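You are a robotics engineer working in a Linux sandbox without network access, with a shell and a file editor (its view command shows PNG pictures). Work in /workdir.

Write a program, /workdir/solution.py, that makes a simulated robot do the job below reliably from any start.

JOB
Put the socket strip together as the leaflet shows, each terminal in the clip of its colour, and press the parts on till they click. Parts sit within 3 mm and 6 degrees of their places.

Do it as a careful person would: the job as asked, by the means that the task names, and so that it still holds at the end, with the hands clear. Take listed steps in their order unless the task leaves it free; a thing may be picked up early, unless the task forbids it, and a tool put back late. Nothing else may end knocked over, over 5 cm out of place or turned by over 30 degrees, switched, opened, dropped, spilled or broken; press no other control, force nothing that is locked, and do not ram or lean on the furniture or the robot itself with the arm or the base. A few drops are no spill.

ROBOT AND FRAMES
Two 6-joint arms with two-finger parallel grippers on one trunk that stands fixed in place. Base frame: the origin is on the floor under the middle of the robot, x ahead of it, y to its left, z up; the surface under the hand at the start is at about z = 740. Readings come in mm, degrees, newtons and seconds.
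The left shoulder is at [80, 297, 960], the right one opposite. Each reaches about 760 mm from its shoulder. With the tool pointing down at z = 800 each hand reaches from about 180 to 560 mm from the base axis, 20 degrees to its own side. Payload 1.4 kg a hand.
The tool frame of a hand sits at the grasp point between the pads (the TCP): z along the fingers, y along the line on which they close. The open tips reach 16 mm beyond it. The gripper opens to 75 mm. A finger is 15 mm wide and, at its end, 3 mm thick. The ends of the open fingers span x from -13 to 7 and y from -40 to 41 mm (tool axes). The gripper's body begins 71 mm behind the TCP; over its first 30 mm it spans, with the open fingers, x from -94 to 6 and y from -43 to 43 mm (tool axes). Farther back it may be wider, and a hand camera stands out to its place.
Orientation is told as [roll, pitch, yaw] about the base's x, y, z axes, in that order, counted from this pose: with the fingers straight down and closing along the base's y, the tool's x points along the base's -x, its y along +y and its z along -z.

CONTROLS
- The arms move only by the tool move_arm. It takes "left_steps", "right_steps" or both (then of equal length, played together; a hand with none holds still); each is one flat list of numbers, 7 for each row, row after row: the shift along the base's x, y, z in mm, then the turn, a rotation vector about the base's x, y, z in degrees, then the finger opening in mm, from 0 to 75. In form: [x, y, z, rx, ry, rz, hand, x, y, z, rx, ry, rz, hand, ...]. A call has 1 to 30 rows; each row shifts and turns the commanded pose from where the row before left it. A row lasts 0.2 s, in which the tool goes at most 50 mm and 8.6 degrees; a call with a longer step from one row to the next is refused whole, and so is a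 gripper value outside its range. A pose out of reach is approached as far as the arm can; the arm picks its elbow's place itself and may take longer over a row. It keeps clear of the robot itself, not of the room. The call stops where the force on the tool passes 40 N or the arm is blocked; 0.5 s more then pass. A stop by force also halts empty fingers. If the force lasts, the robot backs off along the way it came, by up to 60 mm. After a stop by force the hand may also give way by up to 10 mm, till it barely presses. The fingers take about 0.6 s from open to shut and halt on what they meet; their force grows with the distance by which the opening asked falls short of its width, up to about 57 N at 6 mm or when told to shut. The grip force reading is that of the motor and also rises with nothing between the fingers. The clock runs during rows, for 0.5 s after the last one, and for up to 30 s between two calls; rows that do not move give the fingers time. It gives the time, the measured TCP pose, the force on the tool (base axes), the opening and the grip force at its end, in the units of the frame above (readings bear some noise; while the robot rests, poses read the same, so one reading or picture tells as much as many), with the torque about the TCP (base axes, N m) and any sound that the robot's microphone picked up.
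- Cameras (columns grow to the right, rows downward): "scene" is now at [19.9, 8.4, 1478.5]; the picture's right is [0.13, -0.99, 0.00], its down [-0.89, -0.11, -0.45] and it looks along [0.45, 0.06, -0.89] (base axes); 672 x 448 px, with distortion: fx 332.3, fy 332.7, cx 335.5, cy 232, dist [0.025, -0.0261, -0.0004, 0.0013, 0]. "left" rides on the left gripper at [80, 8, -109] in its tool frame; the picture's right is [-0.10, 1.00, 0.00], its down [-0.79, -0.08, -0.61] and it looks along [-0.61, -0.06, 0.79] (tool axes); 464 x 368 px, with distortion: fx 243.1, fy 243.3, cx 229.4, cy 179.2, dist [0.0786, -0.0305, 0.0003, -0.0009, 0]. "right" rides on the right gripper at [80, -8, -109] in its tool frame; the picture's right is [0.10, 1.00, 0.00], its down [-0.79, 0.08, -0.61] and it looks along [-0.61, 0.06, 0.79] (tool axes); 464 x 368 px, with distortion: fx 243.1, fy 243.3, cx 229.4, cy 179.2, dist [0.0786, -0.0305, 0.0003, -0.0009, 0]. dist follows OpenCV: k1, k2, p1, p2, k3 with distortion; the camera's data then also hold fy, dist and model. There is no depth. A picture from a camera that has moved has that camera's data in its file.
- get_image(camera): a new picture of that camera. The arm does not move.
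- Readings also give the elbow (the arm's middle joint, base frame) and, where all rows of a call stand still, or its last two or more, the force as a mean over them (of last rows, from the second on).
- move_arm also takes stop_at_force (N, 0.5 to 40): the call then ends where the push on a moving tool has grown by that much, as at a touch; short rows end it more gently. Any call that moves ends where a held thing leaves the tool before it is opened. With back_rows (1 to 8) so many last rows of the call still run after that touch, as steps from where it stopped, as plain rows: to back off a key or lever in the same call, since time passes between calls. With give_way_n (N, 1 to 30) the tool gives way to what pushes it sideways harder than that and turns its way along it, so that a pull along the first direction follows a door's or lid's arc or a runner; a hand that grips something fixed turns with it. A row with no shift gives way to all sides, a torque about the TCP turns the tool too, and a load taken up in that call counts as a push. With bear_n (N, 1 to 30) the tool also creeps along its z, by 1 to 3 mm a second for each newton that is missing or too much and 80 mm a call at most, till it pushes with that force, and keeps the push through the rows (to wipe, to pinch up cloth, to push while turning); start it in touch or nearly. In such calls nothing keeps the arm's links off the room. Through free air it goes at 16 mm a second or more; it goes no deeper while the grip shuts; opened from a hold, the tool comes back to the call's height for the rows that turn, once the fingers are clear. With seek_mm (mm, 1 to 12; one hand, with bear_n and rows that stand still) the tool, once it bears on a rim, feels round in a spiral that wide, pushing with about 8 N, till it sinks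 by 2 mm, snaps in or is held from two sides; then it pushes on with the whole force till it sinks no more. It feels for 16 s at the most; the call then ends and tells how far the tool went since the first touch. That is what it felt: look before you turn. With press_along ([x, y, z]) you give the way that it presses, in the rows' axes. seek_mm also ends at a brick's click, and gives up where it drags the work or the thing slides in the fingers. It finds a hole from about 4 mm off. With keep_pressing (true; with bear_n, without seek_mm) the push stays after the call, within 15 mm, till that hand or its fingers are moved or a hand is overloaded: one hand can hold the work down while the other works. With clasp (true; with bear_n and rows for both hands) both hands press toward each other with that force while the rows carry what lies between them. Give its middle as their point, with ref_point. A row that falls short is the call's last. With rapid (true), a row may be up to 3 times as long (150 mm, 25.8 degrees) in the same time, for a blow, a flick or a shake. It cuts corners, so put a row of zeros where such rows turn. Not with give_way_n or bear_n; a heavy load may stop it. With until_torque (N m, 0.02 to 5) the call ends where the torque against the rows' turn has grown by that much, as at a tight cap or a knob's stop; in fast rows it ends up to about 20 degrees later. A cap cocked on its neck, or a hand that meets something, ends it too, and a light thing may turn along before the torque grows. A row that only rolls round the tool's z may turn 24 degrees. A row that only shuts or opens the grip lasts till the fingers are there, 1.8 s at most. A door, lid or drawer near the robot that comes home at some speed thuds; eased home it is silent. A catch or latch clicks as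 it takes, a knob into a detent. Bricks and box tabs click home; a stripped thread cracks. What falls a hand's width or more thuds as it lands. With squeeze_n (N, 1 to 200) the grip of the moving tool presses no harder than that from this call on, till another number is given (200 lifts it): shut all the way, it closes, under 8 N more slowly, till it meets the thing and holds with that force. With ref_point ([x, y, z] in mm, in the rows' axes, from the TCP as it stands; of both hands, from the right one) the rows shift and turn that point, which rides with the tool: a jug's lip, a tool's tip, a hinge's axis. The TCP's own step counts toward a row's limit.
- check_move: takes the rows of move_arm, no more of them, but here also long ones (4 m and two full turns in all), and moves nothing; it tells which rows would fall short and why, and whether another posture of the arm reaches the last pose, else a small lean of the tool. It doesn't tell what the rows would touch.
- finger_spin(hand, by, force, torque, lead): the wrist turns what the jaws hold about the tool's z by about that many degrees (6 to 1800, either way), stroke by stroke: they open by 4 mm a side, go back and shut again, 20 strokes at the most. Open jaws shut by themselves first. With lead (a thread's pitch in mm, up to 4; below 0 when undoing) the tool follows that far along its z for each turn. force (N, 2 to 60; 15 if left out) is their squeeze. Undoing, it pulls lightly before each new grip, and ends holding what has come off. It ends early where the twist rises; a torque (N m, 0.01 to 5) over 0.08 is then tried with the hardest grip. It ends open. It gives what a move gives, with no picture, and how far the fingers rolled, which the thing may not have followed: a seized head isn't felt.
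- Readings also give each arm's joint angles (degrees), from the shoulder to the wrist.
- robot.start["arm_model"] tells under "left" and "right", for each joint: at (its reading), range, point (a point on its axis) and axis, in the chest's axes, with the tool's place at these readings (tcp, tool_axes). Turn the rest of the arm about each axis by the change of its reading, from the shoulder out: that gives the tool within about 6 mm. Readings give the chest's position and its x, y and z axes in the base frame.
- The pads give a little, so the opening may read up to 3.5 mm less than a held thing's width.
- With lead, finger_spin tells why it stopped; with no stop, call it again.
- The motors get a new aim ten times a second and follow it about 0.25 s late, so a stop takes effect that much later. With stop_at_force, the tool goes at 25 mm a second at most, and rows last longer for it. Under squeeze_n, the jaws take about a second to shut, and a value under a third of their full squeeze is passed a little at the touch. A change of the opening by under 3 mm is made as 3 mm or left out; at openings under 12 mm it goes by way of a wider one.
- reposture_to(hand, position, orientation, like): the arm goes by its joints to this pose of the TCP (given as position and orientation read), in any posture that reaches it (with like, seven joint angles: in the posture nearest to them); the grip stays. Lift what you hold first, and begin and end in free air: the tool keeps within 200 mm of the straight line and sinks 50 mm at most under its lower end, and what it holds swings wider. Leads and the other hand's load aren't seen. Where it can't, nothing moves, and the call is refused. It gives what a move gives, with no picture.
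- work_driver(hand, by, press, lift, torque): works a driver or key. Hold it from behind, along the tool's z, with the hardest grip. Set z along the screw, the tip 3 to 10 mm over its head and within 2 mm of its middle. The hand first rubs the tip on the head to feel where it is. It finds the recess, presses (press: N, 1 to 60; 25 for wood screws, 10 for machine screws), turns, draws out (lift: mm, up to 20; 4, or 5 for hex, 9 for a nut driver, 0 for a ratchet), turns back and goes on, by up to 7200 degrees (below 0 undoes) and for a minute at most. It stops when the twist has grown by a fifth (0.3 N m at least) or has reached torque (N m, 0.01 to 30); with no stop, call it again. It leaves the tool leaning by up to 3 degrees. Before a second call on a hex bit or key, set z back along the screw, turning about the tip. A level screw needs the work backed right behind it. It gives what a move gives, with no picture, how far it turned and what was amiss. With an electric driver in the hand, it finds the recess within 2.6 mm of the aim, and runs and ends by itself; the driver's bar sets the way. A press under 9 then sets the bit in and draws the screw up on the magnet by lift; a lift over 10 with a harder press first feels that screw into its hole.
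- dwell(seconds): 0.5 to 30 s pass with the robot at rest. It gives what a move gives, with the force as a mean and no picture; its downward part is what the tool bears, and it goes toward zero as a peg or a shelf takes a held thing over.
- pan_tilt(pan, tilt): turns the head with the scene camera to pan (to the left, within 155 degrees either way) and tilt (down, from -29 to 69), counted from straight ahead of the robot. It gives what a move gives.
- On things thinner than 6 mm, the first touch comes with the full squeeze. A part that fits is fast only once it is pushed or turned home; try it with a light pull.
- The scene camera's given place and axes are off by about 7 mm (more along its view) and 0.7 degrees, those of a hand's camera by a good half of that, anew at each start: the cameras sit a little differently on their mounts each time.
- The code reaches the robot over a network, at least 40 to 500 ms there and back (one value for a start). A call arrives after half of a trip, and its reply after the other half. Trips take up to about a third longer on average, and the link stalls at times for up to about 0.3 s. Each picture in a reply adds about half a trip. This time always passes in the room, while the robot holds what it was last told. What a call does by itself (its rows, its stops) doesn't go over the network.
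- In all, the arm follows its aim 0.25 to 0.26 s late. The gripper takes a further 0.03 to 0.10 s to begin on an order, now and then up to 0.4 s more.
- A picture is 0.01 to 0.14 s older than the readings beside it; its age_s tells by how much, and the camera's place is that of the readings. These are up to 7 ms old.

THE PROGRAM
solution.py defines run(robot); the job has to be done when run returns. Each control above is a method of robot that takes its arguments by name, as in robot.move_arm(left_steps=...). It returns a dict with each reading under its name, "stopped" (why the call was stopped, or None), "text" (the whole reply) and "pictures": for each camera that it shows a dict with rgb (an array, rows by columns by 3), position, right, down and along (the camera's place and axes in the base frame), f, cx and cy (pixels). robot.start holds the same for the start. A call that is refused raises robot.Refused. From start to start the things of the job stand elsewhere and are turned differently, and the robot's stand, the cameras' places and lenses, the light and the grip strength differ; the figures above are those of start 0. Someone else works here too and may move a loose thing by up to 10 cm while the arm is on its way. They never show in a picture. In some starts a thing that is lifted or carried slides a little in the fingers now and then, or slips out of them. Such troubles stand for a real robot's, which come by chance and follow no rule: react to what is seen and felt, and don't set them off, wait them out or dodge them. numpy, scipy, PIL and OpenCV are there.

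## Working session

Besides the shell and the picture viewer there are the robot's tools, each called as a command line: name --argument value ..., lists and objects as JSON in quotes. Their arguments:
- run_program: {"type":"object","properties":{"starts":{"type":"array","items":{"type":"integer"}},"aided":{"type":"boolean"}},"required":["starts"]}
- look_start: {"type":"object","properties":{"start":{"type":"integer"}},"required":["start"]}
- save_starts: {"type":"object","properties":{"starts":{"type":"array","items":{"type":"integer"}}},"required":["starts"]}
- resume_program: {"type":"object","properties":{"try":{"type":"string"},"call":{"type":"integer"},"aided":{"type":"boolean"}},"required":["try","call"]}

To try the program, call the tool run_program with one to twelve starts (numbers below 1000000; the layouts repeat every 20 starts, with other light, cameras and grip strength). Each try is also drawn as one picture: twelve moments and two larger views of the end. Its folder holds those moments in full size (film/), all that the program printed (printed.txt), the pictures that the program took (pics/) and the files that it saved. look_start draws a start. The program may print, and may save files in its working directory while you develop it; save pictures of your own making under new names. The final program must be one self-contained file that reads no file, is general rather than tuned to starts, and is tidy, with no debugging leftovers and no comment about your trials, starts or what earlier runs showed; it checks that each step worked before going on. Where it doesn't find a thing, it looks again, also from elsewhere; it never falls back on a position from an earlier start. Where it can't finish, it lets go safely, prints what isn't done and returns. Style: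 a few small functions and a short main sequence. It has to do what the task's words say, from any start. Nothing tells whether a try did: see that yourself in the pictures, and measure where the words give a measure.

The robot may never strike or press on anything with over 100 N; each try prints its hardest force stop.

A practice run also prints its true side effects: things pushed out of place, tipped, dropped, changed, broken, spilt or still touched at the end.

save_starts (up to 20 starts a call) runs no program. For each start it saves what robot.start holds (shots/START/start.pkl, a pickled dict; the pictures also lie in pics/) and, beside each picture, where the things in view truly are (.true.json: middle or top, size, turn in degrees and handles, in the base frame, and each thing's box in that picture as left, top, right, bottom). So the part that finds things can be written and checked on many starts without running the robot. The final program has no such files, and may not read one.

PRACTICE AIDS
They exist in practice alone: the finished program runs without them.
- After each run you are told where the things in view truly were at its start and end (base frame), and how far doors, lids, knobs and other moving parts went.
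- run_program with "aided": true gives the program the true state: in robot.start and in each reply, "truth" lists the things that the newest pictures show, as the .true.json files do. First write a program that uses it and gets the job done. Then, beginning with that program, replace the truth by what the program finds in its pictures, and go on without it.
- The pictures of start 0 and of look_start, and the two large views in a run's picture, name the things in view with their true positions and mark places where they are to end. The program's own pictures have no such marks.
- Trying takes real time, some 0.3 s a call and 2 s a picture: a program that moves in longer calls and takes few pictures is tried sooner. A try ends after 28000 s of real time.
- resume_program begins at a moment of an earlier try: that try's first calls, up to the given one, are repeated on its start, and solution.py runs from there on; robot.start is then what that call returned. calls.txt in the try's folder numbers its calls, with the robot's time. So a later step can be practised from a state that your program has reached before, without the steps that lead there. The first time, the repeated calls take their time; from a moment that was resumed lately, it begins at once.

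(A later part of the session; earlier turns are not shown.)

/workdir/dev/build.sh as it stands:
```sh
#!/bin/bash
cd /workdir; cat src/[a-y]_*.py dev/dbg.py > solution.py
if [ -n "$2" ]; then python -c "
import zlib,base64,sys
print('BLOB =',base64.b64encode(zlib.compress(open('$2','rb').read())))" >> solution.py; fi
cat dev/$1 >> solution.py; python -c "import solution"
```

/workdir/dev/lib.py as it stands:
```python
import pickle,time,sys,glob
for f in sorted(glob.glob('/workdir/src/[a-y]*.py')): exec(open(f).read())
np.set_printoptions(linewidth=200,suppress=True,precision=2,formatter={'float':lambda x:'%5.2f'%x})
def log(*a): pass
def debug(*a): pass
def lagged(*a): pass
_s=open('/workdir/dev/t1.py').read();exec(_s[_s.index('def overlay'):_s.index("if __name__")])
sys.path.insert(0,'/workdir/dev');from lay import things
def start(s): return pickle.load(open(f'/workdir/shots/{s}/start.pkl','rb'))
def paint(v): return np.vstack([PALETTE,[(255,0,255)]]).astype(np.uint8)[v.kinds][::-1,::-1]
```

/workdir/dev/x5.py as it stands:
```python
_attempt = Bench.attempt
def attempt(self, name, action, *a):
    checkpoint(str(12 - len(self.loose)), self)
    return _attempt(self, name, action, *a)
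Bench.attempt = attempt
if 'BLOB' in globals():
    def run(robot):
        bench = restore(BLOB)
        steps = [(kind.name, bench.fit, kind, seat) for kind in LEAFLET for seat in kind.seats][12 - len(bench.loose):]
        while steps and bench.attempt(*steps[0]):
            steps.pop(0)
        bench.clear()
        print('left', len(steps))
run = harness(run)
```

run_program --starts '[502,503,506,508,515,518]' --aided true

```text
start 502: the program ran to its end; ended at 179 s after 94 calls; force stops 0; side effects: none; picture: runs/050_start502/film.png
truly, at the start (base frame, mm): socket housing middle [464.0, 19.0, 759.0], turned -86.0 degrees; cable grommet middle [459.0, 340.0, 756.0], turned -101.0 degrees; cable grommet middle [442.0, 251.0, 756.0], turned -101.0 degrees; brown terminal middle [368.0, 241.0, 752.0], turned -101.0 degrees; green terminal middle [396.0, 378.0, 752.0], turned -101.0 degrees; blue terminal middle [382.0, 309.0, 752.0], turned -101.0 degrees; carrier frame middle [556.0, 286.0, 751.0], turned 58.0 degrees; socket module middle [474.0, -188.0, 759.0], turned -93.0 degrees; socket module middle [466.0, -348.0, 759.0], turned -93.0 degrees; switch module middle [470.0, -268.0, 757.0], turned -93.0 degrees; switch rocker middle [392.0, -224.0, 750.0], turned -93.0 degrees; switch rocker middle [388.0, -304.0, 750.0], turned -93.0 degrees; cover frame middle [549.0, -263.0, 750.0], turned 92.0 degrees; green terminal tray middle [480.0, 290.0, 746.0], turned -101.0 degrees; green module tray middle [490.0, -269.0, 746.0], turned -93.0 degrees
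truly, at the end (base frame, mm): socket housing middle [362.0, -13.0, 759.0], turned -91.0 degrees; cable grommet middle [459.0, 340.0, 756.0], turned -101.0 degrees; cable grommet middle [442.0, 251.0, 756.0], turned -101.0 degrees; brown terminal middle [368.0, 241.0, 752.0], turned -101.0 degrees; green terminal middle [362.0, -13.0, 753.0], turned 88.0 degrees; blue terminal middle [382.0, 309.0, 752.0], turned -101.0 degrees; carrier frame middle [556.0, 286.0, 751.0], turned 58.0 degrees; socket module middle [474.0, -188.0, 759.0], turned -93.0 degrees; socket module middle [466.0, -348.0, 759.0], turned -93.0 degrees; switch module middle [470.0, -268.0, 757.0], turned -93.0 degrees; switch rocker middle [392.0, -224.0, 750.0], turned -93.0 degrees; switch rocker middle [388.0, -304.0, 750.0], turned -93.0 degrees; cover frame middle [549.0, -263.0, 750.0], turned 92.0 degrees; green terminal tray middle [480.0, 290.0, 746.0], turned -101.0 degrees; green module tray middle [490.0, -269.0, 746.0], turned -93.0 degrees
out True [525.   -2.5]
[12] === move housing left 16.70 [468.91  31.15] [525.   -2.5] [ -0. -20. -84.]
[19] closed 58.30 59.0
[29] served 1 53
[29] === move housing left 16.34 [521.34   0.32] [367.5  -2.5] [  0. -20. -90.]
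[36] closed 58.30 59.0
[42] === fit green terminal left 0 [  0. -15.  75.] [  0. -15. -90.]
[50] closed 26.90 28.0
[85] !! snap None

start 503: the program ran to its end; ended at 149 s after 78 calls; force stops 0; side effects: none; picture: runs/050_start503/film.png
truly, at the start (base frame, mm): socket housing middle [503.0, 50.0, 759.0], turned -59.0 degrees; cable grommet middle [478.0, 371.0, 756.0], turned -88.0 degrees; cable grommet middle [482.0, 281.0, 756.0], turned -88.0 degrees; brown terminal middle [413.0, 253.0, 752.0], turned -88.0 degrees; green terminal middle [407.0, 393.0, 752.0], turned -88.0 degrees; blue terminal middle [410.0, 323.0, 752.0], turned -88.0 degrees; carrier frame middle [585.0, 331.0, 751.0], turned -88.0 degrees; socket module middle [478.0, -164.0, 759.0], turned -99.0 degrees; socket module middle [453.0, -322.0, 759.0], turned -99.0 degrees; switch module middle [465.0, -243.0, 757.0], turned -99.0 degrees; switch rocker middle [393.0, -191.0, 750.0], turned -99.0 degrees; switch rocker middle [380.0, -270.0, 750.0], turned -99.0 degrees; cover frame middle [559.0, -258.0, 750.0], turned -99.0 degrees; green module tray middle [485.0, -247.0, 746.0], turned -99.0 degrees; green terminal tray middle [510.0, 327.0, 746.0], turned -88.0 degrees
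truly, at the end (base frame, mm): socket housing middle [383.0, 9.0, 759.0], turned -90.0 degrees; cable grommet middle [478.0, 371.0, 756.0], turned -88.0 degrees; cable grommet middle [482.0, 281.0, 756.0], turned -88.0 degrees; brown terminal middle [413.0, 253.0, 752.0], turned -88.0 degrees; green terminal middle [383.0, 9.0, 753.0], turned -91.0 degrees; blue terminal middle [410.0, 323.0, 752.0], turned -88.0 degrees; carrier frame middle [585.0, 331.0, 751.0], turned -88.0 degrees; socket module middle [478.0, -164.0, 759.0], turned -99.0 degrees; socket module middle [453.0, -322.0, 759.0], turned -99.0 degrees; switch module middle [465.0, -243.0, 757.0], turned -99.0 degrees; switch rocker middle [393.0, -191.0, 750.0], turned -99.0 degrees; switch rocker middle [380.0, -270.0, 750.0], turned -99.0 degrees; cover frame middle [559.0, -258.0, 750.0], turned -99.0 degrees; green terminal tray middle [510.0, 327.0, 746.0], turned -88.0 degrees; green module tray middle [485.0, -247.0, 746.0], turned -99.0 degrees
out True [527.5  12.5]
[10] === move housing left 16.70 [496.47  52.55] [527.5  12.5] [  0. -20. -60.]
[17] closed 58.30 59.0
[27] served 1 53
[27] === move housing left 17.07 [528.4   12.18] [367.5  12.5] [  0. -25. -90.]
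[38] closed 58.30 59.0
[44] === fit green terminal left 0 [  0. -15. -90.] [  0. -15. -90.]
[54] closed 27.00 28.0
[69] !! snap None

start 506: the program ran to its end; ended at 187 s after 84 calls; force stops 0; side effects: none; picture: runs/050_start506/film.png
truly, at the start (base frame, mm): socket housing middle [475.0, -51.0, 759.0], turned -76.0 degrees; cable grommet middle [476.0, 291.0, 756.0], turned -94.0 degrees; cable grommet middle [470.0, 201.0, 756.0], turned -94.0 degrees; brown terminal middle [398.0, 181.0, 752.0], turned -94.0 degrees; green terminal middle [408.0, 321.0, 752.0], turned -94.0 degrees; blue terminal middle [403.0, 251.0, 752.0], turned -94.0 degrees; carrier frame middle [578.0, 239.0, 751.0], turned -94.0 degrees; socket module middle [462.0, -248.0, 759.0], turned -84.0 degrees; socket module middle [479.0, -407.0, 759.0], turned -84.0 degrees; switch module middle [471.0, -327.0, 757.0], turned -84.0 degrees; switch rocker middle [387.0, -296.0, 750.0], turned -84.0 degrees; switch rocker middle [396.0, -376.0, 750.0], turned -84.0 degrees; cover frame middle [565.0, -317.0, 750.0], turned -84.0 degrees; green terminal tray middle [503.0, 244.0, 746.0], turned -94.0 degrees; green module tray middle [490.0, -325.0, 746.0], turned -84.0 degrees
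truly, at the end (base frame, mm): socket housing middle [386.0, -9.0, 759.0], turned -89.0 degrees; cable grommet middle [476.0, 291.0, 756.0], turned -94.0 degrees; cable grommet middle [470.0, 201.0, 756.0], turned -94.0 degrees; brown terminal middle [398.0, 181.0, 752.0], turned -94.0 degrees; green terminal middle [386.0, -9.0, 753.0], turned 90.0 degrees; blue terminal middle [403.0, 251.0, 752.0], turned -94.0 degrees; carrier frame middle [578.0, 239.0, 751.0], turned -94.0 degrees; socket module middle [462.0, -248.0, 759.0], turned -84.0 degrees; socket module middle [479.0, -407.0, 759.0], turned -84.0 degrees; switch module middle [471.0, -327.0, 757.0], turned -84.0 degrees; switch rocker middle [387.0, -296.0, 750.0], turned -84.0 degrees; switch rocker middle [396.0, -376.0, 750.0], turned -84.0 degrees; cover frame middle [565.0, -317.0, 750.0], turned -84.0 degrees; green module tray middle [490.0, -325.0, 746.0], turned -84.0 degrees; green terminal tray middle [503.0, 244.0, 746.0], turned -94.0 degrees
out True [525.   -2.5]
[10] === move housing left 17.05 [471.08 -49.52] [525.   -2.5] [  0. -25. -78.]
[25] closed 58.30 59.0
[35] served 1 53
[35] === move housing left 17.45 [523.75  -6.79] [375.   -2.5] [  0. -25. -90.]
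[46] closed 58.30 59.0
[52] === fit green terminal left 0 [  0. -15.  75.] [  0. -15. -90.]
[60] closed 26.90 28.0
[75] !! snap None

start 508: the program ran to its end; ended at 199 s after 95 calls; force stops 0; side effects: none; picture: runs/050_start508/film.png
truly, at the start (base frame, mm): socket housing middle [462.0, 78.0, 759.0], turned -112.0 degrees; cable grommet middle [449.0, 433.0, 756.0], turned -91.0 degrees; cable grommet middle [447.0, 343.0, 756.0], turned -91.0 degrees; brown terminal middle [377.0, 319.0, 752.0], turned -91.0 degrees; green terminal middle [379.0, 459.0, 752.0], turned -91.0 degrees; blue terminal middle [378.0, 389.0, 752.0], turned -91.0 degrees; carrier frame middle [553.0, 386.0, 751.0], turned -91.0 degrees; socket module middle [453.0, -119.0, 759.0], turned -88.0 degrees; socket module middle [458.0, -279.0, 759.0], turned -88.0 degrees; switch module middle [455.0, -199.0, 757.0], turned -88.0 degrees; switch rocker middle [374.0, -161.0, 750.0], turned -88.0 degrees; switch rocker middle [376.0, -241.0, 750.0], turned -88.0 degrees; cover frame middle [550.0, -196.0, 750.0], turned -88.0 degrees; green terminal tray middle [478.0, 387.0, 746.0], turned -91.0 degrees; green module tray middle [475.0, -198.0, 746.0], turned -88.0 degrees
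truly, at the end (base frame, mm): socket housing middle [381.0, 47.0, 759.0], turned -90.0 degrees; cable grommet middle [449.0, 433.0, 756.0], turned -91.0 degrees; cable grommet middle [447.0, 343.0, 756.0], turned -91.0 degrees; brown terminal middle [377.0, 319.0, 752.0], turned -91.0 degrees; green terminal middle [381.0, 47.0, 753.0], turned 89.0 degrees; blue terminal middle [378.0, 389.0, 752.0], turned -91.0 degrees; carrier frame middle [553.0, 386.0, 751.0], turned -91.0 degrees; socket module middle [453.0, -119.0, 759.0], turned -88.0 degrees; socket module middle [458.0, -279.0, 759.0], turned -88.0 degrees; switch module middle [455.0, -199.0, 757.0], turned -88.0 degrees; switch rocker middle [374.0, -161.0, 750.0], turned -88.0 degrees; switch rocker middle [376.0, -241.0, 750.0], turned -88.0 degrees; cover frame middle [550.0, -196.0, 750.0], turned -88.0 degrees; green terminal tray middle [478.0, 387.0, 746.0], turned -91.0 degrees; green module tray middle [475.0, -198.0, 746.0], turned -88.0 degrees; spray rose middle [640.0, -505.0, 754.0], turned -90.0 degrees
out True [550.  65.]
t: the green terminal is not where it was
[13] === move housing left 16.28 [463.94  88.24] [550.  65.] [   0.  -20. -114.]
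[20] closed 58.40 59.0
[30] served 1 53
[30] === move housing left 15.66 [547.86  66.74] [375.   57.5] [  0. -15. -90.]
[39] closed 58.40 59.0
[45] === fit green terminal left 0 [  0. -15.  90.] [  0. -15. -90.]
[54] === fit green terminal left 0 [  0. -15.  90.] [  0. -15. -90.]
[61] closed 26.90 28.0
[86] !! snap None

start 515: the program ran to its end; ended at 148 s after 76 calls; force stops 0; side effects: none; picture: runs/050_start515/film.png
truly, at the start (base frame, mm): socket housing middle [472.0, 42.0, 759.0], turned -61.0 degrees; cable grommet middle [447.0, 388.0, 756.0], turned -88.0 degrees; cable grommet middle [450.0, 298.0, 756.0], turned -88.0 degrees; brown terminal middle [381.0, 271.0, 752.0], turned -88.0 degrees; green terminal middle [376.0, 411.0, 752.0], turned -88.0 degrees; blue terminal middle [379.0, 341.0, 752.0], turned -88.0 degrees; carrier frame middle [562.0, 340.0, 751.0], turned 79.0 degrees; socket module middle [457.0, -148.0, 759.0], turned -87.0 degrees; socket module middle [466.0, -307.0, 759.0], turned -87.0 degrees; switch module middle [462.0, -227.0, 757.0], turned -87.0 degrees; switch rocker middle [380.0, -192.0, 750.0], turned -87.0 degrees; switch rocker middle [384.0, -272.0, 750.0], turned -87.0 degrees; cover frame middle [556.0, -222.0, 750.0], turned -87.0 degrees; green terminal tray middle [478.0, 345.0, 746.0], turned -88.0 degrees; green module tray middle [482.0, -226.0, 746.0], turned -87.0 degrees; spray rose middle [640.0, -555.0, 754.0], turned -90.0 degrees
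truly, at the end (base frame, mm): socket housing middle [383.0, 14.0, 759.0], turned -89.0 degrees; cable grommet middle [447.0, 388.0, 756.0], turned -88.0 degrees; cable grommet middle [450.0, 298.0, 756.0], turned -88.0 degrees; brown terminal middle [381.0, 271.0, 752.0], turned -88.0 degrees; green terminal middle [383.0, 14.0, 753.0], turned -90.0 degrees; blue terminal middle [379.0, 341.0, 752.0], turned -88.0 degrees; carrier frame middle [562.0, 340.0, 751.0], turned 79.0 degrees; socket module middle [457.0, -148.0, 759.0], turned -87.0 degrees; socket module middle [466.0, -307.0, 759.0], turned -87.0 degrees; switch module middle [462.0, -227.0, 757.0], turned -87.0 degrees; switch rocker middle [380.0, -192.0, 750.0], turned -87.0 degrees; switch rocker middle [384.0, -272.0, 750.0], turned -87.0 degrees; cover frame middle [556.0, -222.0, 750.0], turned -87.0 degrees; green terminal tray middle [478.0, 345.0, 746.0], turned -88.0 degrees; green module tray middle [482.0, -226.0, 746.0], turned -87.0 degrees
out True [542.5  35. ]
[12] === move housing left 16.70 [475.53  38.36] [542.5  35. ] [  0. -20. -60.]
[19] closed 58.40 59.0
[29] served 1 53
[29] === move housing left 16.43 [540.68  38.27] [382.5  12.5] [  0. -20. -90.]
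[38] closed 58.40 59.0
[44] === fit green terminal left 0 [  0. -15. -90.] [  0. -15. -90.]
[52] closed 26.90 28.0
[67] !! snap None

start 518: the program ran to its end; ended at 192 s after 104 calls; force stops 0; side effects: none; picture: runs/050_start518/film.png
truly, at the start (base frame, mm): socket housing middle [493.0, 108.0, 759.0], turned -98.0 degrees; cable grommet middle [469.0, 471.0, 756.0], turned -89.0 degrees; cable grommet middle [471.0, 381.0, 756.0], turned -89.0 degrees; brown terminal middle [402.0, 354.0, 752.0], turned -89.0 degrees; green terminal middle [398.0, 494.0, 752.0], turned -89.0 degrees; blue terminal middle [400.0, 424.0, 752.0], turned -89.0 degrees; carrier frame middle [575.0, 429.0, 751.0], turned -89.0 degrees; socket module middle [456.0, -73.0, 759.0], turned -89.0 degrees; socket module middle [457.0, -233.0, 759.0], turned -89.0 degrees; switch module middle [456.0, -153.0, 757.0], turned -89.0 degrees; switch rocker middle [376.0, -114.0, 750.0], turned -89.0 degrees; switch rocker middle [377.0, -194.0, 750.0], turned -89.0 degrees; cover frame middle [551.0, -152.0, 750.0], turned -89.0 degrees; green terminal tray middle [500.0, 427.0, 746.0], turned -89.0 degrees; green module tray middle [476.0, -153.0, 746.0], turned -89.0 degrees; spray rose middle [640.0, -505.0, 754.0], turned -90.0 degrees
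truly, at the end (base frame, mm): socket housing middle [383.0, 83.0, 759.0], turned -90.0 degrees; cable grommet middle [469.0, 471.0, 756.0], turned -89.0 degrees; cable grommet middle [471.0, 381.0, 756.0], turned -89.0 degrees; brown terminal middle [402.0, 354.0, 752.0], turned -89.0 degrees; green terminal middle [383.0, 83.0, 753.0], turned 90.0 degrees; blue terminal middle [400.0, 424.0, 752.0], turned -89.0 degrees; carrier frame middle [575.0, 429.0, 751.0], turned -89.0 degrees; socket module middle [456.0, -73.0, 759.0], turned -89.0 degrees; socket module middle [457.0, -233.0, 759.0], turned -89.0 degrees; switch module middle [456.0, -153.0, 757.0], turned -89.0 degrees; switch rocker middle [376.0, -114.0, 750.0], turned -89.0 degrees; switch rocker middle [377.0, -194.0, 750.0], turned -89.0 degrees; cover frame middle [551.0, -152.0, 750.0], turned -89.0 degrees; green terminal tray middle [500.0, 427.0, 746.0], turned -89.0 degrees
out True [545.  117.5]
[10] === move housing left 16.40 [485.67 115.24] [545.  117.5] [  0. -20. -96.]
[17] closed 58.40 59.0
[27] served 1 53
[27] === move housing left 16.40 [545.27 117.67] [367.5  95. ] [  0. -20. -90.]
[40] closed 58.40 59.0
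[46] === fit green terminal left 0 [  0. -15.  90.] [  0. -15. -90.]
[60] closed 26.90 28.0
[95] !! snap None
```

```bash
cd /workdir && rm -rf dev/src_051 && cp -r src dev/src_051 && dev/build.sh x5.py
```

```text
(no output)
```

run_program --starts '[520,521,522,523,524,526,527,528,531,532,535,538]' --aided true

```text
start 520: the program ran to its end; ended at 870 s after 509 calls; force stops 0; side effects: none; picture: runs/051_start520/film.png
truly, at the start (base frame, mm): socket housing middle [400.0, 121.0, 759.0], turned -65.0 degrees; cable grommet middle [358.0, 449.0, 756.0], turned -80.0 degrees; cable grommet middle [374.0, 360.0, 756.0], turned -80.0 degrees; brown terminal middle [309.0, 323.0, 752.0], turned -80.0 degrees; green terminal middle [285.0, 461.0, 752.0], turned -80.0 degrees; blue terminal middle [297.0, 392.0, 752.0], turned -80.0 degrees; carrier frame middle [469.0, 422.0, 751.0], turned -80.0 degrees; socket module middle [376.0, -86.0, 759.0], turned -93.0 degrees; socket module middle [366.0, -246.0, 759.0], turned -93.0 degrees; switch module middle [371.0, -166.0, 757.0], turned -93.0 degrees; switch rocker middle [294.0, -121.0, 750.0], turned -93.0 degrees; switch rocker middle [289.0, -201.0, 750.0], turned -93.0 degrees; cover frame middle [466.0, -171.0, 750.0], turned -93.0 degrees; green terminal tray middle [395.0, 410.0, 746.0], turned -80.0 degrees; green module tray middle [391.0, -167.0, 746.0], turned -93.0 degrees; socket leaflet middle [680.0, 110.0, 873.0], turned -90.0 degrees
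truly, at the end (base frame, mm): socket housing middle [412.0, 59.0, 759.0], turned -98.0 degrees; carrier frame middle [412.0, 59.0, 779.0], turned -98.0 degrees; socket module middle [420.0, 113.0, 785.0], turned -98.0 degrees; socket module middle [404.0, 6.0, 785.0], turned -99.0 degrees; switch module middle [412.0, 59.0, 784.0], turned -98.0 degrees; switch rocker middle [414.0, 71.0, 797.0], turned -97.0 degrees; switch rocker middle [410.0, 47.0, 797.0], turned -100.0 degrees; cover frame middle [412.0, 59.0, 792.0], turned -98.0 degrees; green terminal tray middle [395.0, 409.0, 746.0], turned -80.0 degrees; spray rose middle [540.0, -505.0, 754.0], turned -90.0 degrees; swirl ring middle [540.0, -580.0, 754.0], turned -90.0 degrees; new cartridge middle [535.0, -660.0, 764.0], turned -90.0 degrees; green module tray middle [391.0, -168.0, 746.0], turned -94.0 degrees; white parts tray middle [600.0, -580.0, 746.0], turned -90.0 degrees
socket: the socket is not where it was
the socket strip is together

start 521: the program ran to its end; ended at 833 s after 487 calls; force stops 0; side effects: none; picture: runs/051_start521/film.png
truly, at the start (base frame, mm): socket housing middle [428.0, 191.0, 759.0], turned -81.0 degrees; cable grommet middle [402.0, 503.0, 756.0], turned -81.0 degrees; cable grommet middle [416.0, 414.0, 756.0], turned -81.0 degrees; brown terminal middle [351.0, 378.0, 752.0], turned -81.0 degrees; green terminal middle [329.0, 516.0, 752.0], turned -81.0 degrees; blue terminal middle [340.0, 447.0, 752.0], turned -81.0 degrees; carrier frame middle [513.0, 475.0, 751.0], turned -81.0 degrees; socket module middle [414.0, -25.0, 759.0], turned -84.0 degrees; socket module middle [431.0, -184.0, 759.0], turned -84.0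 degrees; switch module middle [423.0, -105.0, 757.0], turned -84.0 degrees; switch rocker middle [339.0, -74.0, 750.0], turned -84.0 degrees; switch rocker middle [348.0, -153.0, 750.0], turned -84.0 degrees; cover frame middle [517.0, -94.0, 750.0], turned -84.0 degrees; green module tray middle [443.0, -103.0, 746.0], turned -84.0 degrees; green terminal tray middle [439.0, 463.0, 746.0], turned -81.0 degrees
truly, at the end (base frame, mm): socket housing middle [371.0, 120.0, 759.0], turned -96.0 degrees; cable grommet middle [362.0, 27.0, 766.0], turned -96.0 degrees; carrier frame middle [371.0, 120.0, 779.0], turned -96.0 degrees; socket module middle [377.0, 174.0, 785.0], turned -96.0 degrees; socket module middle [366.0, 67.0, 785.0], turned -97.0 degrees; switch module middle [371.0, 120.0, 784.0], turned -96.0 degrees; switch rocker middle [373.0, 132.0, 797.0], turned -95.0 degrees; switch rocker middle [370.0, 108.0, 797.0], turned -97.0 degrees; cover frame middle [371.0, 120.0, 792.0], turned -96.0 degrees; green terminal tray middle [439.0, 463.0, 746.0], turned -81.0 degrees; spray rose middle [590.0, -455.0, 754.0], turned -90.0 degrees; swirl ring middle [590.0, -530.0, 754.0], turned -90.0 degrees; new cartridge middle [585.0, -610.0, 764.0], turned -90.0 degrees
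cover: the cover is not where it was
the socket strip is together

start 522: the program ran to its end; ended at 722 s after 411 calls; force stops 0; side effects: none; picture: runs/051_start522/film.png
truly, at the start (base frame, mm): socket housing middle [464.0, 19.0, 759.0], turned -86.0 degrees; cable grommet middle [459.0, 340.0, 756.0], turned -101.0 degrees; cable grommet middle [442.0, 251.0, 756.0], turned -101.0 degrees; brown terminal middle [368.0, 241.0, 752.0], turned -101.0 degrees; green terminal middle [396.0, 378.0, 752.0], turned -101.0 degrees; blue terminal middle [382.0, 309.0, 752.0], turned -101.0 degrees; carrier frame middle [556.0, 286.0, 751.0], turned 58.0 degrees; socket module middle [474.0, -188.0, 759.0], turned -93.0 degrees; socket module middle [466.0, -348.0, 759.0], turned -93.0 degrees; switch module middle [470.0, -268.0, 757.0], turned -93.0 degrees; switch rocker middle [392.0, -224.0, 750.0], turned -93.0 degrees; switch rocker middle [388.0, -304.0, 750.0], turned -93.0 degrees; cover frame middle [549.0, -263.0, 750.0], turned 92.0 degrees; green terminal tray middle [480.0, 290.0, 746.0], turned -101.0 degrees; green module tray middle [490.0, -269.0, 746.0], turned -93.0 degrees
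truly, at the end (base frame, mm): socket housing middle [377.0, -9.0, 759.0], turned -91.0 degrees; cable grommet middle [376.0, -102.0, 766.0], turned -91.0 degrees; brown terminal middle [378.0, 41.0, 753.0], turned -90.0 degrees; green terminal middle [377.0, -9.0, 753.0], turned 89.0 degrees; blue terminal middle [376.0, -59.0, 753.0], turned -92.0 degrees; carrier frame middle [377.0, -9.0, 779.0], turned -91.0 degrees; socket module middle [378.0, 45.0, 785.0], turned -91.0 degrees; socket module middle [376.0, -63.0, 785.0], turned -91.0 degrees; switch rocker middle [377.0, 3.0, 797.0], turned -92.0 degrees; switch rocker middle [377.0, -21.0, 797.0], turned -92.0 degrees; cover frame middle [377.0, -9.0, 792.0], turned 89.0 degrees; green terminal tray middle [480.0, 290.0, 746.0], turned -101.0 degrees; green module tray middle [490.0, -269.0, 746.0], turned -93.0 degrees
the socket strip is together

start 523: the program ran to its end; ended at 1069 s after 580 calls; force stops 0; side effects: none; picture: runs/051_start523/film.png
truly, at the start (base frame, mm): socket housing middle [503.0, 50.0, 759.0], turned -59.0 degrees; cable grommet middle [478.0, 371.0, 756.0], turned -88.0 degrees; cable grommet middle [482.0, 281.0, 756.0], turned -88.0 degrees; brown terminal middle [413.0, 253.0, 752.0], turned -88.0 degrees; green terminal middle [407.0, 393.0, 752.0], turned -88.0 degrees; blue terminal middle [410.0, 323.0, 752.0], turned -88.0 degrees; carrier frame middle [585.0, 330.0, 751.0], turned -88.0 degrees; socket module middle [478.0, -165.0, 759.0], turned -99.0 degrees; socket module middle [453.0, -323.0, 759.0], turned -99.0 degrees; switch module middle [465.0, -244.0, 757.0], turned -99.0 degrees; switch rocker middle [393.0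, -192.0, 750.0], turned -99.0 degrees; switch rocker middle [380.0, -271.0, 750.0], turned -99.0 degrees; cover frame middle [559.0, -259.0, 750.0], turned -99.0 degrees; green module tray middle [485.0, -247.0, 746.0], turned -99.0 degrees; green terminal tray middle [510.0, 327.0, 746.0], turned -88.0 degrees
truly, at the end (base frame, mm): socket housing middle [446.0, 73.0, 759.0], turned -85.0 degrees; cable grommet middle [455.0, -20.0, 766.0], turned -85.0 degrees; brown terminal middle [441.0, 123.0, 753.0], turned -84.0 degrees; green terminal middle [446.0, 73.0, 753.0], turned -85.0 degrees; blue terminal middle [450.0, 23.0, 753.0], turned -86.0 degrees; carrier frame middle [446.0, 73.0, 779.0], turned -84.0 degrees; socket module middle [440.0, 127.0, 785.0], turned -83.0 degrees; socket module middle [451.0, 19.0, 785.0], turned -84.0 degrees; switch module middle [446.0, 73.0, 784.0], turned -85.0 degrees; switch rocker middle [444.0, 85.0, 797.0], turned -85.0 degrees; switch rocker middle [447.0, 61.0, 797.0], turned -85.0 degrees; cover frame middle [446.0, 73.0, 792.0], turned -85.0 degrees; green terminal tray middle [510.0, 327.0, 746.0], turned -88.0 degrees; green module tray middle [485.0, -247.0, 746.0], turned -99.0 degrees; spray rose middle [640.0, -555.0, 754.0], turned -90.0 degrees
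housing: it slipped out of the fingers
the socket strip is together

start 524: the program ran to its end; ended at 809 s after 434 calls; force stops 1, the hardest at 42 N; side effects: none; picture: runs/051_start524/film.png
truly, at the start (base frame, mm): socket housing middle [460.0, 174.0, 759.0], turned -64.0 degrees; cable grommet middle [441.0, 511.0, 756.0], turned -85.0 degrees; cable grommet middle [449.0, 421.0, 756.0], turned -85.0 degrees; brown terminal middle [382.0, 390.0, 752.0], turned -85.0 degrees; green terminal middle [369.0, 529.0, 752.0], turned -85.0 degrees; blue terminal middle [375.0, 460.0, 752.0], turned -85.0 degrees; carrier frame middle [550.0, 476.0, 751.0], turned -85.0 degrees; socket module middle [456.0, -52.0, 759.0], turned -90.0 degrees; socket module middle [455.0, -212.0, 759.0], turned -90.0 degrees; switch module middle [455.0, -132.0, 757.0], turned -90.0 degrees; switch rocker middle [375.0, -92.0, 750.0], turned -90.0 degrees; switch rocker middle [375.0, -172.0, 750.0], turned -90.0 degrees; cover frame middle [550.0, -133.0, 750.0], turned -90.0 degrees; green terminal tray middle [475.0, 469.0, 746.0], turned -85.0 degrees; green module tray middle [475.0, -132.0, 746.0], turned -90.0 degrees; spray rose middle [640.0, -455.0, 754.0], turned -90.0 degrees
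truly, at the end (base frame, mm): socket housing middle [418.0, 82.0, 759.0], turned -91.0 degrees; cable grommet middle [417.0, -11.0, 766.0], turned -91.0 degrees; cable grommet middle [419.0, 176.0, 766.0], turned -91.0 degrees; carrier frame middle [418.0, 82.0, 779.0], turned 89.0 degrees; socket module middle [418.0, 136.0, 785.0], turned -90.0 degrees; socket module middle [417.0, 28.0, 785.0], turned -91.0 degrees; switch module middle [418.0, 82.0, 784.0], turned -91.0 degrees; switch rocker middle [417.0, 94.0, 798.0], turned -90.0 degrees; switch rocker middle [376.0, -184.0, 750.0], turned -89.0 degrees; cover frame middle [550.0, -141.0, 750.0], turned -89.0 degrees; green terminal tray middle [475.0, 469.0, 746.0], turned -85.0 degrees; spray rose middle [640.0, -455.0, 754.0], turned -90.0 degrees; swirl ring middle [640.0, -530.0, 754.0], turned -90.0 degrees; green module tray middle [475.0, -143.0, 746.0], turned -89.0 degrees
rocker: the grasp missed
rocker: the rocker is not where it was
rocker: the arm was stopped on its way
rocker: the arm was stopped on its way
rocker: the rocker is not where it was
rocker: the rocker lies at another angle
rocker: the rocker is not where it was
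rocker: the rocker lies at another angle
rocker: the rocker lies at another angle
rocker: the rocker is not where it was
not done: rocker, rocker, cover

start 526: the program ran to its end; ended at 885 s after 437 calls; force stops 0; side effects: none; picture: runs/051_start526/film.png
truly, at the start (base frame, mm): socket housing middle [475.0, -51.0, 759.0], turned -76.0 degrees; cable grommet middle [476.0, 291.0, 756.0], turned -94.0 degrees; brown terminal middle [398.0, 181.0, 752.0], turned -94.0 degrees; green terminal middle [408.0, 321.0, 752.0], turned -94.0 degrees; blue terminal middle [403.0, 251.0, 752.0], turned -94.0 degrees; carrier frame middle [578.0, 239.0, 751.0], turned -94.0 degrees; socket module middle [462.0, -248.0, 759.0], turned -84.0 degrees; socket module middle [479.0, -407.0, 759.0], turned -84.0 degrees; switch module middle [471.0, -327.0, 757.0], turned -84.0 degrees; switch rocker middle [387.0, -296.0, 750.0], turned -84.0 degrees; switch rocker middle [396.0, -376.0, 750.0], turned -84.0 degrees; cover frame middle [565.0, -317.0, 750.0], turned -84.0 degrees; green module tray middle [490.0, -325.0, 746.0], turned -84.0 degrees; green terminal tray middle [503.0, 244.0, 746.0], turned -94.0 degrees
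truly, at the end (base frame, mm): socket housing middle [395.0, -21.0, 759.0], turned -88.0 degrees; cable grommet middle [398.0, -115.0, 766.0], turned -88.0 degrees; brown terminal middle [393.0, 29.0, 753.0], turned -88.0 degrees; green terminal middle [395.0, -21.0, 753.0], turned 91.0 degrees; blue terminal middle [396.0, -71.0, 753.0], turned -90.0 degrees; carrier frame middle [395.0, -21.0, 779.0], turned -88.0 degrees; socket module middle [393.0, 33.0, 785.0], turned -88.0 degrees; socket module middle [397.0, -75.0, 785.0], turned -88.0 degrees; switch module middle [395.0, -21.0, 784.0], turned -88.0 degrees; switch rocker middle [394.0, -9.0, 797.0], turned -89.0 degrees; switch rocker middle [395.0, -33.0, 797.0], turned -90.0 degrees; cover frame middle [395.0, -21.0, 792.0], turned -88.0 degrees; green module tray middle [491.0, -325.0, 746.0], turned -84.0 degrees; green terminal tray middle [503.0, 244.0, 746.0], turned -94.0 degrees
the socket strip is together

start 527: the program ran to its end; ended at 849 s after 440 calls; force stops 0; side effects: none; picture: runs/051_start527/film.png
truly, at the start (base frame, mm): socket housing middle [437.0, 85.0, 759.0], turned -95.0 degrees; cable grommet middle [371.0, 409.0, 756.0], turned -85.0 degrees; cable grommet middle [379.0, 320.0, 756.0], turned -85.0 degrees; brown terminal middle [311.0, 289.0, 752.0], turned -85.0 degrees; green terminal middle [299.0, 428.0, 752.0], turned -85.0 degrees; blue terminal middle [305.0, 359.0, 752.0], turned -85.0 degrees; carrier frame middle [513.0, 360.0, 751.0], turned -83.0 degrees; socket module middle [369.0, -134.0, 759.0], turned -83.0 degrees; socket module middle [390.0, -293.0, 759.0], turned -83.0 degrees; switch module middle [380.0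, -213.0, 757.0], turned -83.0 degrees; switch rocker middle [295.0, -184.0, 750.0], turned -83.0 degrees; switch rocker middle [305.0, -263.0, 750.0], turned -83.0 degrees; cover frame middle [474.0, -201.0, 750.0], turned -83.0 degrees; green terminal tray middle [405.0, 367.0, 746.0], turned -85.0 degrees; green module tray middle [399.0, -211.0, 746.0], turned -83.0 degrees; socket leaflet middle [680.0, 60.0, 873.0], turned -90.0 degrees
truly, at the end (base frame, mm): socket housing middle [355.0, 21.0, 759.0], turned -87.0 degrees; cable grommet middle [359.0, -72.0, 766.0], turned -87.0 degrees; brown terminal middle [352.0, 71.0, 753.0], turned -86.0 degrees; green terminal middle [355.0, 21.0, 753.0], turned 92.0 degrees; blue terminal middle [357.0, -29.0, 753.0], turned -88.0 degrees; carrier frame middle [355.0, 21.0, 779.0], turned -87.0 degrees; socket module middle [352.0, 75.0, 785.0], turned -87.0 degrees; socket module middle [357.0, -33.0, 785.0], turned -87.0 degrees; switch module middle [355.0, 21.0, 784.0], turned -87.0 degrees; switch rocker middle [354.0, 33.0, 797.0], turned -88.0 degrees; switch rocker middle [355.0, 9.0, 797.0], turned -88.0 degrees; cover frame middle [355.0, 21.0, 792.0], turned -87.0 degrees; green terminal tray middle [405.0, 367.0, 746.0], turned -85.0 degrees; green module tray middle [399.0, -211.0, 746.0], turned -83.0 degrees; spray rose middle [540.0, -555.0, 754.0], turned -90.0 degrees; swirl ring middle [540.0, -630.0, 754.0], turned -90.0 degrees
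green terminal: the green terminal is not where it was
the socket strip is together

start 528: the program ran to its end; ended at 1034 s after 616 calls; force stops 0; side effects: none; picture: runs/051_start528/film.png
truly, at the start (base frame, mm): socket housing middle [462.0, 78.0, 759.0], turned -112.0 degrees; cable grommet middle [448.0, 433.0, 756.0], turned -91.0 degrees; cable grommet middle [447.0, 343.0, 756.0], turned -91.0 degrees; brown terminal middle [377.0, 319.0, 752.0], turned -91.0 degrees; green terminal middle [379.0, 459.0, 752.0], turned -91.0 degrees; blue terminal middle [378.0, 389.0, 752.0], turned -91.0 degrees; carrier frame middle [553.0, 386.0, 751.0], turned -91.0 degrees; socket module middle [453.0, -119.0, 759.0], turned -88.0 degrees; socket module middle [458.0, -279.0, 759.0], turned -88.0 degrees; switch module middle [455.0, -199.0, 757.0], turned -88.0 degrees; switch rocker middle [374.0, -161.0, 750.0], turned -88.0 degrees; switch rocker middle [377.0, -241.0, 750.0], turned -88.0 degrees; cover frame middle [550.0, -196.0, 750.0], turned -88.0 degrees; green terminal tray middle [478.0, 387.0, 746.0], turned -91.0 degrees; green module tray middle [475.0, -198.0, 746.0], turned -88.0 degrees; spray rose middle [640.0, -505.0, 754.0], turned -90.0 degrees
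truly, at the end (base frame, mm): socket housing middle [411.0, 76.0, 759.0], turned -85.0 degrees; cable grommet middle [420.0, -17.0, 766.0], turned -84.0 degrees; brown terminal middle [406.0, 126.0, 753.0], turned -84.0 degrees; green terminal middle [411.0, 76.0, 753.0], turned 95.0 degrees; blue terminal middle [415.0, 26.0, 753.0], turned 94.0 degrees; carrier frame middle [411.0, 76.0, 779.0], turned -85.0 degrees; socket module middle [405.0, 130.0, 785.0], turned -85.0 degrees; socket module middle [416.0, 22.0, 785.0], turned -85.0 degrees; switch module middle [411.0, 76.0, 784.0], turned -85.0 degrees; switch rocker middle [410.0, 88.0, 797.0], turned -85.0 degrees; switch rocker middle [412.0, 64.0, 797.0], turned -84.0 degrees; cover frame middle [411.0, 76.0, 792.0], turned -85.0 degrees; green terminal tray middle [478.0, 387.0, 746.0], turned -91.0 degrees; green module tray middle [475.0, -198.0, 746.0], turned -88.0 degrees; spray rose middle [640.0, -505.0, 754.0], turned -90.0 degrees; swirl ring middle [640.0, -580.0, 754.0], turned -90.0 degrees
the socket strip is together

start 531: the program ran to its end; ended at 1030 s after 594 calls; force stops 0; side effects: none; picture: runs/051_start531/film.png
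truly, at the start (base frame, mm): socket housing middle [528.0, 155.0, 759.0], turned -99.0 degrees; cable grommet middle [498.0, 475.0, 756.0], turned -76.0 degrees; cable grommet middle [519.0, 387.0, 756.0], turned -76.0 degrees; brown terminal middle [458.0, 346.0, 752.0], turned -76.0 degrees; green terminal middle [424.0, 482.0, 752.0], turned -76.0 degrees; blue terminal middle [441.0, 414.0, 752.0], turned -76.0 degrees; carrier frame middle [611.0, 456.0, 751.0], turned -76.0 degrees; socket module middle [540.0, -28.0, 759.0], turned -89.0 degrees; socket module middle [543.0, -187.0, 759.0], turned -89.0 degrees; switch module middle [542.0, -107.0, 757.0], turned -89.0 degrees; switch rocker middle [461.0, -69.0, 750.0], turned -89.0 degrees; switch rocker middle [463.0, -149.0, 750.0], turned -89.0 degrees; cover frame middle [616.0, -97.0, 750.0], turned -88.0 degrees; green terminal tray middle [538.0, 438.0, 746.0], turned -76.0 degrees; spray rose middle [690.0, -455.0, 754.0], turned -90.0 degrees
truly, at the end (base frame, mm): socket housing middle [438.0, 122.0, 759.0], turned -89.0 degrees; carrier frame middle [438.0, 122.0, 779.0], turned -88.0 degrees; socket module middle [437.0, 176.0, 785.0], turned -88.0 degrees; socket module middle [440.0, 68.0, 785.0], turned -88.0 degrees; switch rocker middle [438.0, 134.0, 797.0], turned -88.0 degrees; switch rocker middle [439.0, 110.0, 797.0], turned -88.0 degrees; cover frame middle [438.0, 122.0, 792.0], turned 92.0 degrees; green terminal tray middle [538.0, 438.0, 746.0], turned -76.0 degrees
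the socket strip is together

start 532: the program ran to its end; ended at 936 s after 542 calls; force stops 0; side effects: none; picture: runs/051_start532/film.png
truly, at the start (base frame, mm): socket housing middle [471.0, 168.0, 759.0], turned -122.0 degrees; cable grommet middle [457.0, 508.0, 756.0], turned -99.0 degrees; cable grommet middle [443.0, 419.0, 756.0], turned -99.0 degrees; brown terminal middle [370.0, 405.0, 752.0], turned -99.0 degrees; green terminal middle [391.0, 543.0, 752.0], turned -99.0 degrees; blue terminal middle [381.0, 474.0, 752.0], turned -99.0 degrees; carrier frame middle [554.0, 448.0, 751.0], turned -99.0 degrees; socket module middle [476.0, -28.0, 759.0], turned -100.0 degrees; socket module middle [447.0, -185.0, 759.0], turned -100.0 degrees; switch module middle [461.0, -107.0, 757.0], turned -100.0 degrees; switch rocker middle [390.0, -53.0, 750.0], turned -100.0 degrees; switch rocker middle [375.0, -132.0, 750.0], turned -100.0 degrees; cover frame middle [555.0, -124.0, 750.0], turned -100.0 degrees; green terminal tray middle [480.0, 459.0, 746.0], turned -99.0 degrees; green module tray middle [481.0, -110.0, 746.0], turned -100.0 degrees; spray rose middle [640.0, -455.0, 754.0], turned -90.0 degrees
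truly, at the end (base frame, mm): socket housing middle [407.0, 140.0, 759.0], turned -94.0 degrees; cable grommet middle [401.0, 46.0, 766.0], turned -94.0 degrees; carrier frame middle [407.0, 140.0, 779.0], turned 86.0 degrees; socket module middle [410.0, 194.0, 785.0], turned -94.0 degrees; socket module middle [404.0, 86.0, 785.0], turned -94.0 degrees; switch module middle [407.0, 140.0, 784.0], turned -94.0 degrees; switch rocker middle [408.0, 152.0, 797.0], turned -92.0 degrees; switch rocker middle [406.0, 128.0, 797.0], turned -95.0 degrees; cover frame middle [407.0, 140.0, 792.0], turned -94.0 degrees; green terminal tray middle [480.0, 459.0, 746.0], turned -99.0 degrees; spray rose middle [640.0, -455.0, 754.0], turned -90.0 degrees; swirl ring middle [640.0, -530.0, 754.0], turned -90.0 degrees
the socket strip is together

start 535: the program ran to its end; ended at 726 s after 440 calls; force stops 0; side effects: none; picture: runs/051_start535/film.png
truly, at the start (base frame, mm): socket housing middle [472.0, 41.0, 759.0], turned -61.0 degrees; cable grommet middle [447.0, 388.0, 756.0], turned -88.0 degrees; cable grommet middle [450.0, 298.0, 756.0], turned -88.0 degrees; brown terminal middle [382.0, 270.0, 752.0], turned -88.0 degrees; green terminal middle [376.0, 410.0, 752.0], turned -88.0 degrees; blue terminal middle [379.0, 340.0, 752.0], turned -88.0 degrees; carrier frame middle [562.0, 340.0, 751.0], turned 79.0 degrees; socket module middle [457.0, -148.0, 759.0], turned -87.0 degrees; socket module middle [466.0, -308.0, 759.0], turned -87.0 degrees; switch module middle [462.0, -228.0, 757.0], turned -87.0 degrees; switch rocker middle [380.0, -192.0, 750.0], turned -87.0 degrees; switch rocker middle [384.0, -272.0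, 750.0], turned -87.0 degrees; cover frame middle [556.0, -223.0, 750.0], turned -87.0 degrees; green module tray middle [482.0, -227.0, 746.0], turned -87.0 degrees; green terminal tray middle [479.0, 345.0, 746.0], turned -88.0 degrees
truly, at the end (base frame, mm): socket housing middle [406.0, 7.0, 759.0], turned -91.0 degrees; cable grommet middle [405.0, -87.0, 766.0], turned -91.0 degrees; brown terminal middle [407.0, 57.0, 753.0], turned -90.0 degrees; green terminal middle [406.0, 7.0, 753.0], turned 88.0 degrees; blue terminal middle [405.0, -43.0, 753.0], turned -92.0 degrees; carrier frame middle [406.0, 7.0, 779.0], turned -91.0 degrees; socket module middle [407.0, 61.0, 785.0], turned -91.0 degrees; socket module middle [405.0, -47.0, 785.0], turned -91.0 degrees; switch module middle [406.0, 7.0, 784.0], turned -91.0 degrees; switch rocker middle [406.0, 19.0, 797.0], turned -91.0 degrees; switch rocker middle [406.0, -5.0, 797.0], turned -91.0 degrees; cover frame middle [406.0, 7.0, 792.0], turned -91.0 degrees; green terminal tray middle [479.0, 344.0, 746.0], turned -88.0 degrees; green module tray middle [482.0, -227.0, 746.0], turned -87.0 degrees; spray rose middle [640.0, -555.0, 754.0], turned -90.0 degrees
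grommet: the grommet is not where it was
the socket strip is together

start 538: the program ran to its end; ended at 1112 s after 535 calls; force stops 0; side effects: none; picture: runs/051_start538/film.png
truly, at the start (base frame, mm): socket housing middle [493.0, 107.0, 759.0], turned -98.0 degrees; cable grommet middle [469.0, 471.0, 756.0], turned -89.0 degrees; cable grommet middle [471.0, 381.0, 756.0], turned -89.0 degrees; brown terminal middle [402.0, 354.0, 752.0], turned -89.0 degrees; green terminal middle [399.0, 494.0, 752.0], turned -89.0 degrees; blue terminal middle [400.0, 424.0, 752.0], turned -89.0 degrees; carrier frame middle [575.0, 429.0, 751.0], turned -89.0 degrees; socket module middle [456.0, -73.0, 759.0], turned -89.0 degrees; socket module middle [457.0, -233.0, 759.0], turned -89.0 degrees; switch module middle [456.0, -153.0, 757.0], turned -89.0 degrees; switch rocker middle [376.0, -114.0, 750.0], turned -89.0 degrees; switch rocker middle [377.0, -194.0, 750.0], turned -89.0 degrees; cover frame middle [551.0, -152.0, 750.0], turned -89.0 degrees; green terminal tray middle [500.0, 427.0, 746.0], turned -89.0 degrees; green module tray middle [476.0, -153.0, 746.0], turned -89.0 degrees; spray rose middle [640.0, -505.0, 754.0], turned -90.0 degrees
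truly, at the end (base frame, mm): socket housing middle [408.0, 75.0, 759.0], turned -85.0 degrees; carrier frame middle [408.0, 75.0, 779.0], turned 95.0 degrees; socket module middle [403.0, 129.0, 785.0], turned -85.0 degrees; socket module middle [413.0, 21.0, 785.0], turned -86.0 degrees; switch module middle [408.0, 75.0, 784.0], turned -85.0 degrees; switch rocker middle [407.0, 87.0, 797.0], turned -85.0 degrees; switch rocker middle [409.0, 63.0, 797.0], turned -86.0 degrees; cover frame middle [408.0, 75.0, 792.0], turned -85.0 degrees; green terminal tray middle [500.0, 427.0, 746.0], turned -89.0 degrees; spray rose middle [640.0, -505.0, 754.0], turned -90.0 degrees; green module tray middle [476.0, -153.0, 746.0], turned -89.0 degrees
the socket strip is together
```

```bash
cd /workdir; grep -n "=== fit rocker" runs/051_start524/log.txt | head -3; n=$(grep -n "=== fit rocker" runs/051_start524/log.txt | head -1 | cut -d: -f1); tail -n +$n runs/051_start524/log.txt | grep -v STAGE | cut -c1-230 | sed 's/\[ *[-0-9. ]\{40,\}\]/[..]/' | grep -v "   fit" | head -120; cat dev/fv.py
```

```text
350:[341] === fit rocker right 0 [  0. -20.  90.] [  0.   -20.    89.13]
391:[385] === fit rocker left 0 [   0.  -15. -105.] [  0. -15. -96.]
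406:[391] === fit rocker left 0 [   0.  -15. -105.] [  0. -15. -96.]
[341] === fit rocker right 0 [  0. -20.  90.] [  0.   -20.    89.13]
[347] grasp err [-1.54  0.31 -0.44 -0.23  0.19  0.51]
[348] closed 46.10 46.5
[353] WIDER (4, 1.5, 4) [0.81 0.45] [0.81 0.76]
[360] LAND rocker ('00d1.5', 1, 1, 1.7) [0.29 0.09 3.49 0.22 0.41 0.91] [6.0, 6.2, 1.5]
[361] DOWN [ 0.36 -0.03  0.82  0.3   0.31  0.94] [4.0, 4.0, 6.1]
[362] BEAR 10 [1.6, 0.4, 13.6] False
[363] BEAR 15 [-0.4, -2.0, 17.5] False
[364] BEAR 20 [1.8, 1.6, 23.4] False
[367] HOME [-0.11 -0.03  2.71  0.41  0.78  0.93]
[372] BEAR 10 [-1.7, -1.2, 12.9] False
[373] BEAR 15 [0.5, 2.8, 18.2] False
[374] BEAR 20 [0.9, 1.5, 22.7] False
[376] TOP False
[380] closed 0.00 46.10
[381] MISHAP rocker the grasp missed
[385] survey housing 0.52 [432.76  93.77 740.  ] -96.00
[385] survey cover 0.89 [ 552.32 -147.12  744.  ] -90.00
[385] survey rocker 0.98 [ 372.72 -187.22  744.  ] -90.00
[385] survey rocker 0.62 [473.54 112.   740.  ] -105.00
[385] === fit rocker left 0 [   0.  -15. -105.] [  0. -15. -96.]
[387] MISHAP rocker the rocker is not where it was
[391] survey housing 0.52 [432.77  93.76 740.  ] -96.00
[391] survey cover 0.89 [ 552.32 -147.12  744.  ] -90.00
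[391] survey rocker 0.98 [ 372.72 -187.22  744.  ] -90.00
[391] survey rocker 0.61 [473.54 111.99 740.  ] -105.00
[391] === fit rocker left 0 [   0.  -15. -105.] [  0. -15. -96.]
[396] !! None stopped in row 14 (left hand): the arm was blocked (hand on something outside); the commanded pose is now the measured one
[396] !! resync [ 2.06  6.86  4.58 -9.64 -6.27  2.12]
[396] MISHAP rocker the arm was stopped on its way
[400] survey housing 0.52 [430.4   82.85 740.  ] -96.00
[400] survey cover 0.88 [ 557.2  -151.81  744.  ] -90.00
[400] survey rocker 0.98 [ 375.13 -191.91  744.  ] -90.00
[400] survey rocker 0.60 [471.07  99.81 740.  ] -105.00
[400] === fit rocker left 0 [   0.  -15. -105.] [  0. -15. -96.]
[406] grasp err [..]
[407] !! None stopped in row 5 (left hand): the force on the tool passed its limit at 42 N (the readings are from after the stop); the commanded pose is now the measured one
[407] !! resync [ 2.34  6.35  4.82 -9.16 -4.34  2.52]
[407] MISHAP rocker the arm was stopped on its way
[411] survey housing 0.49 [416.75  76.74 740.  ] -96.00
[411] survey cover 0.90 [ 552.31 -152.31  744.  ] -90.00
[411] survey rocker 0.98 [ 372.71 -197.33  744.  ] -90.00
[411] survey rocker 0.58 [458.8   97.06 740.  ] -90.00
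[411] === fit rocker left 0 [  0. -15. -90.] [  0. -15. -96.]
[413] MISHAP rocker the rocker is not where it was
[417] survey housing 0.51 [418.6   72.91 740.  ] -90.00
[417] survey cover 0.88 [ 552.32 -154.53  744.  ] -90.00
[417] survey rocker 0.98 [ 375.18 -199.55  744.  ] -90.00
[417] survey rocker 0.58 [458.81  92.27 740.  ] -90.00
[417] === fit rocker left 0 [  0. -15. -90.] [  0. -15. -90.]
[419] WIDER (10, 4, 0.2) [0.41] [0.51]
[419] MISHAP rocker the rocker lies at another angle
[419] === fit rocker left 0 [ -0.   -15.    -0.16] [  0. -15. -90.]
[422] MISHAP rocker the rocker is not where it was
[426] survey housing 0.51 [418.6  72.9 740. ] -90.00
[426] survey cover 0.88 [ 552.32 -154.53  744.  ] -90.00
[426] survey rocker 0.99 [ 375.18 -199.55  744.  ] -90.00
[426] survey rocker 0.57 [458.81  92.27 740.  ] -90.00
[426] === fit rocker left 0 [  0. -15. -90.] [  0. -15. -90.]
[428] MISHAP rocker the rocker lies at another angle
[428] === fit rocker left 0 [ -0.   -15.     2.23] [  0. -15. -90.]
[430] MISHAP rocker the rocker lies at another angle
[430] === fit rocker left 0 [  0.   -15.   -91.36] [  0. -15. -90.]
[432] MISHAP rocker the rocker is not where it was
# fv.py run scale idx... : found (green) / missed (red) edge points at the stored poses
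import sys
a=sys.argv[1:];exec(open('/workdir/dev/lib.py').read())
F=pickle.load(open(glob.glob(f'/workdir/runs/{a[0]}*')[0]+'/fits.pkl','rb'));sc=float(a[1]);ims=[]
for k in a[2:]:
    k,_,only=k.partition(':')
    n,name,d,mask,boxes,poses,g=F[int(k)];p=Picture(d);p.mask=mask;S=[Shape(b) for b in boxes]
    idx,nr,ch,w=shape_edges(p,S,poses,g);uv=p.project(np.vstack([apply(T,s.points) for s,T in zip(S,poses)]))[idx]
    off,cl=find_edges(p,uv,nr,ch,1.5);im=cv2.resize(np.ascontiguousarray(d['rgb']),None,fx=sc,fy=sc,interpolation=cv2.INTER_CUBIC)
    im=np.clip(im*(110/np.median(im))**0.7,0,255).astype(np.uint8)
    for (u,v),c,o,q in zip(uv,ch,off,cl):
        if c.any(): cv2.circle(im,(int(round((u+.5)*sc-.5)),int(round((v+.5)*sc-.5))),1,(255,0,0) if q<=.2 else (255,255,0) if abs(o)>.8 else (0,255,0),-1)
    if only: uv=uv[idx>=len(S[0].points)]
    lo=np.maximum((uv.min(0)-12)*sc,0).astype(int);hi=((uv.max(0)+12)*sc).astype(int);ims.append(im[lo[1]:hi[1],lo[0]:hi[0]][::-1,::-1]);print(k,'grain',p.grain)
tile(ims,'/workdir/pics/m0.png',1500)
```

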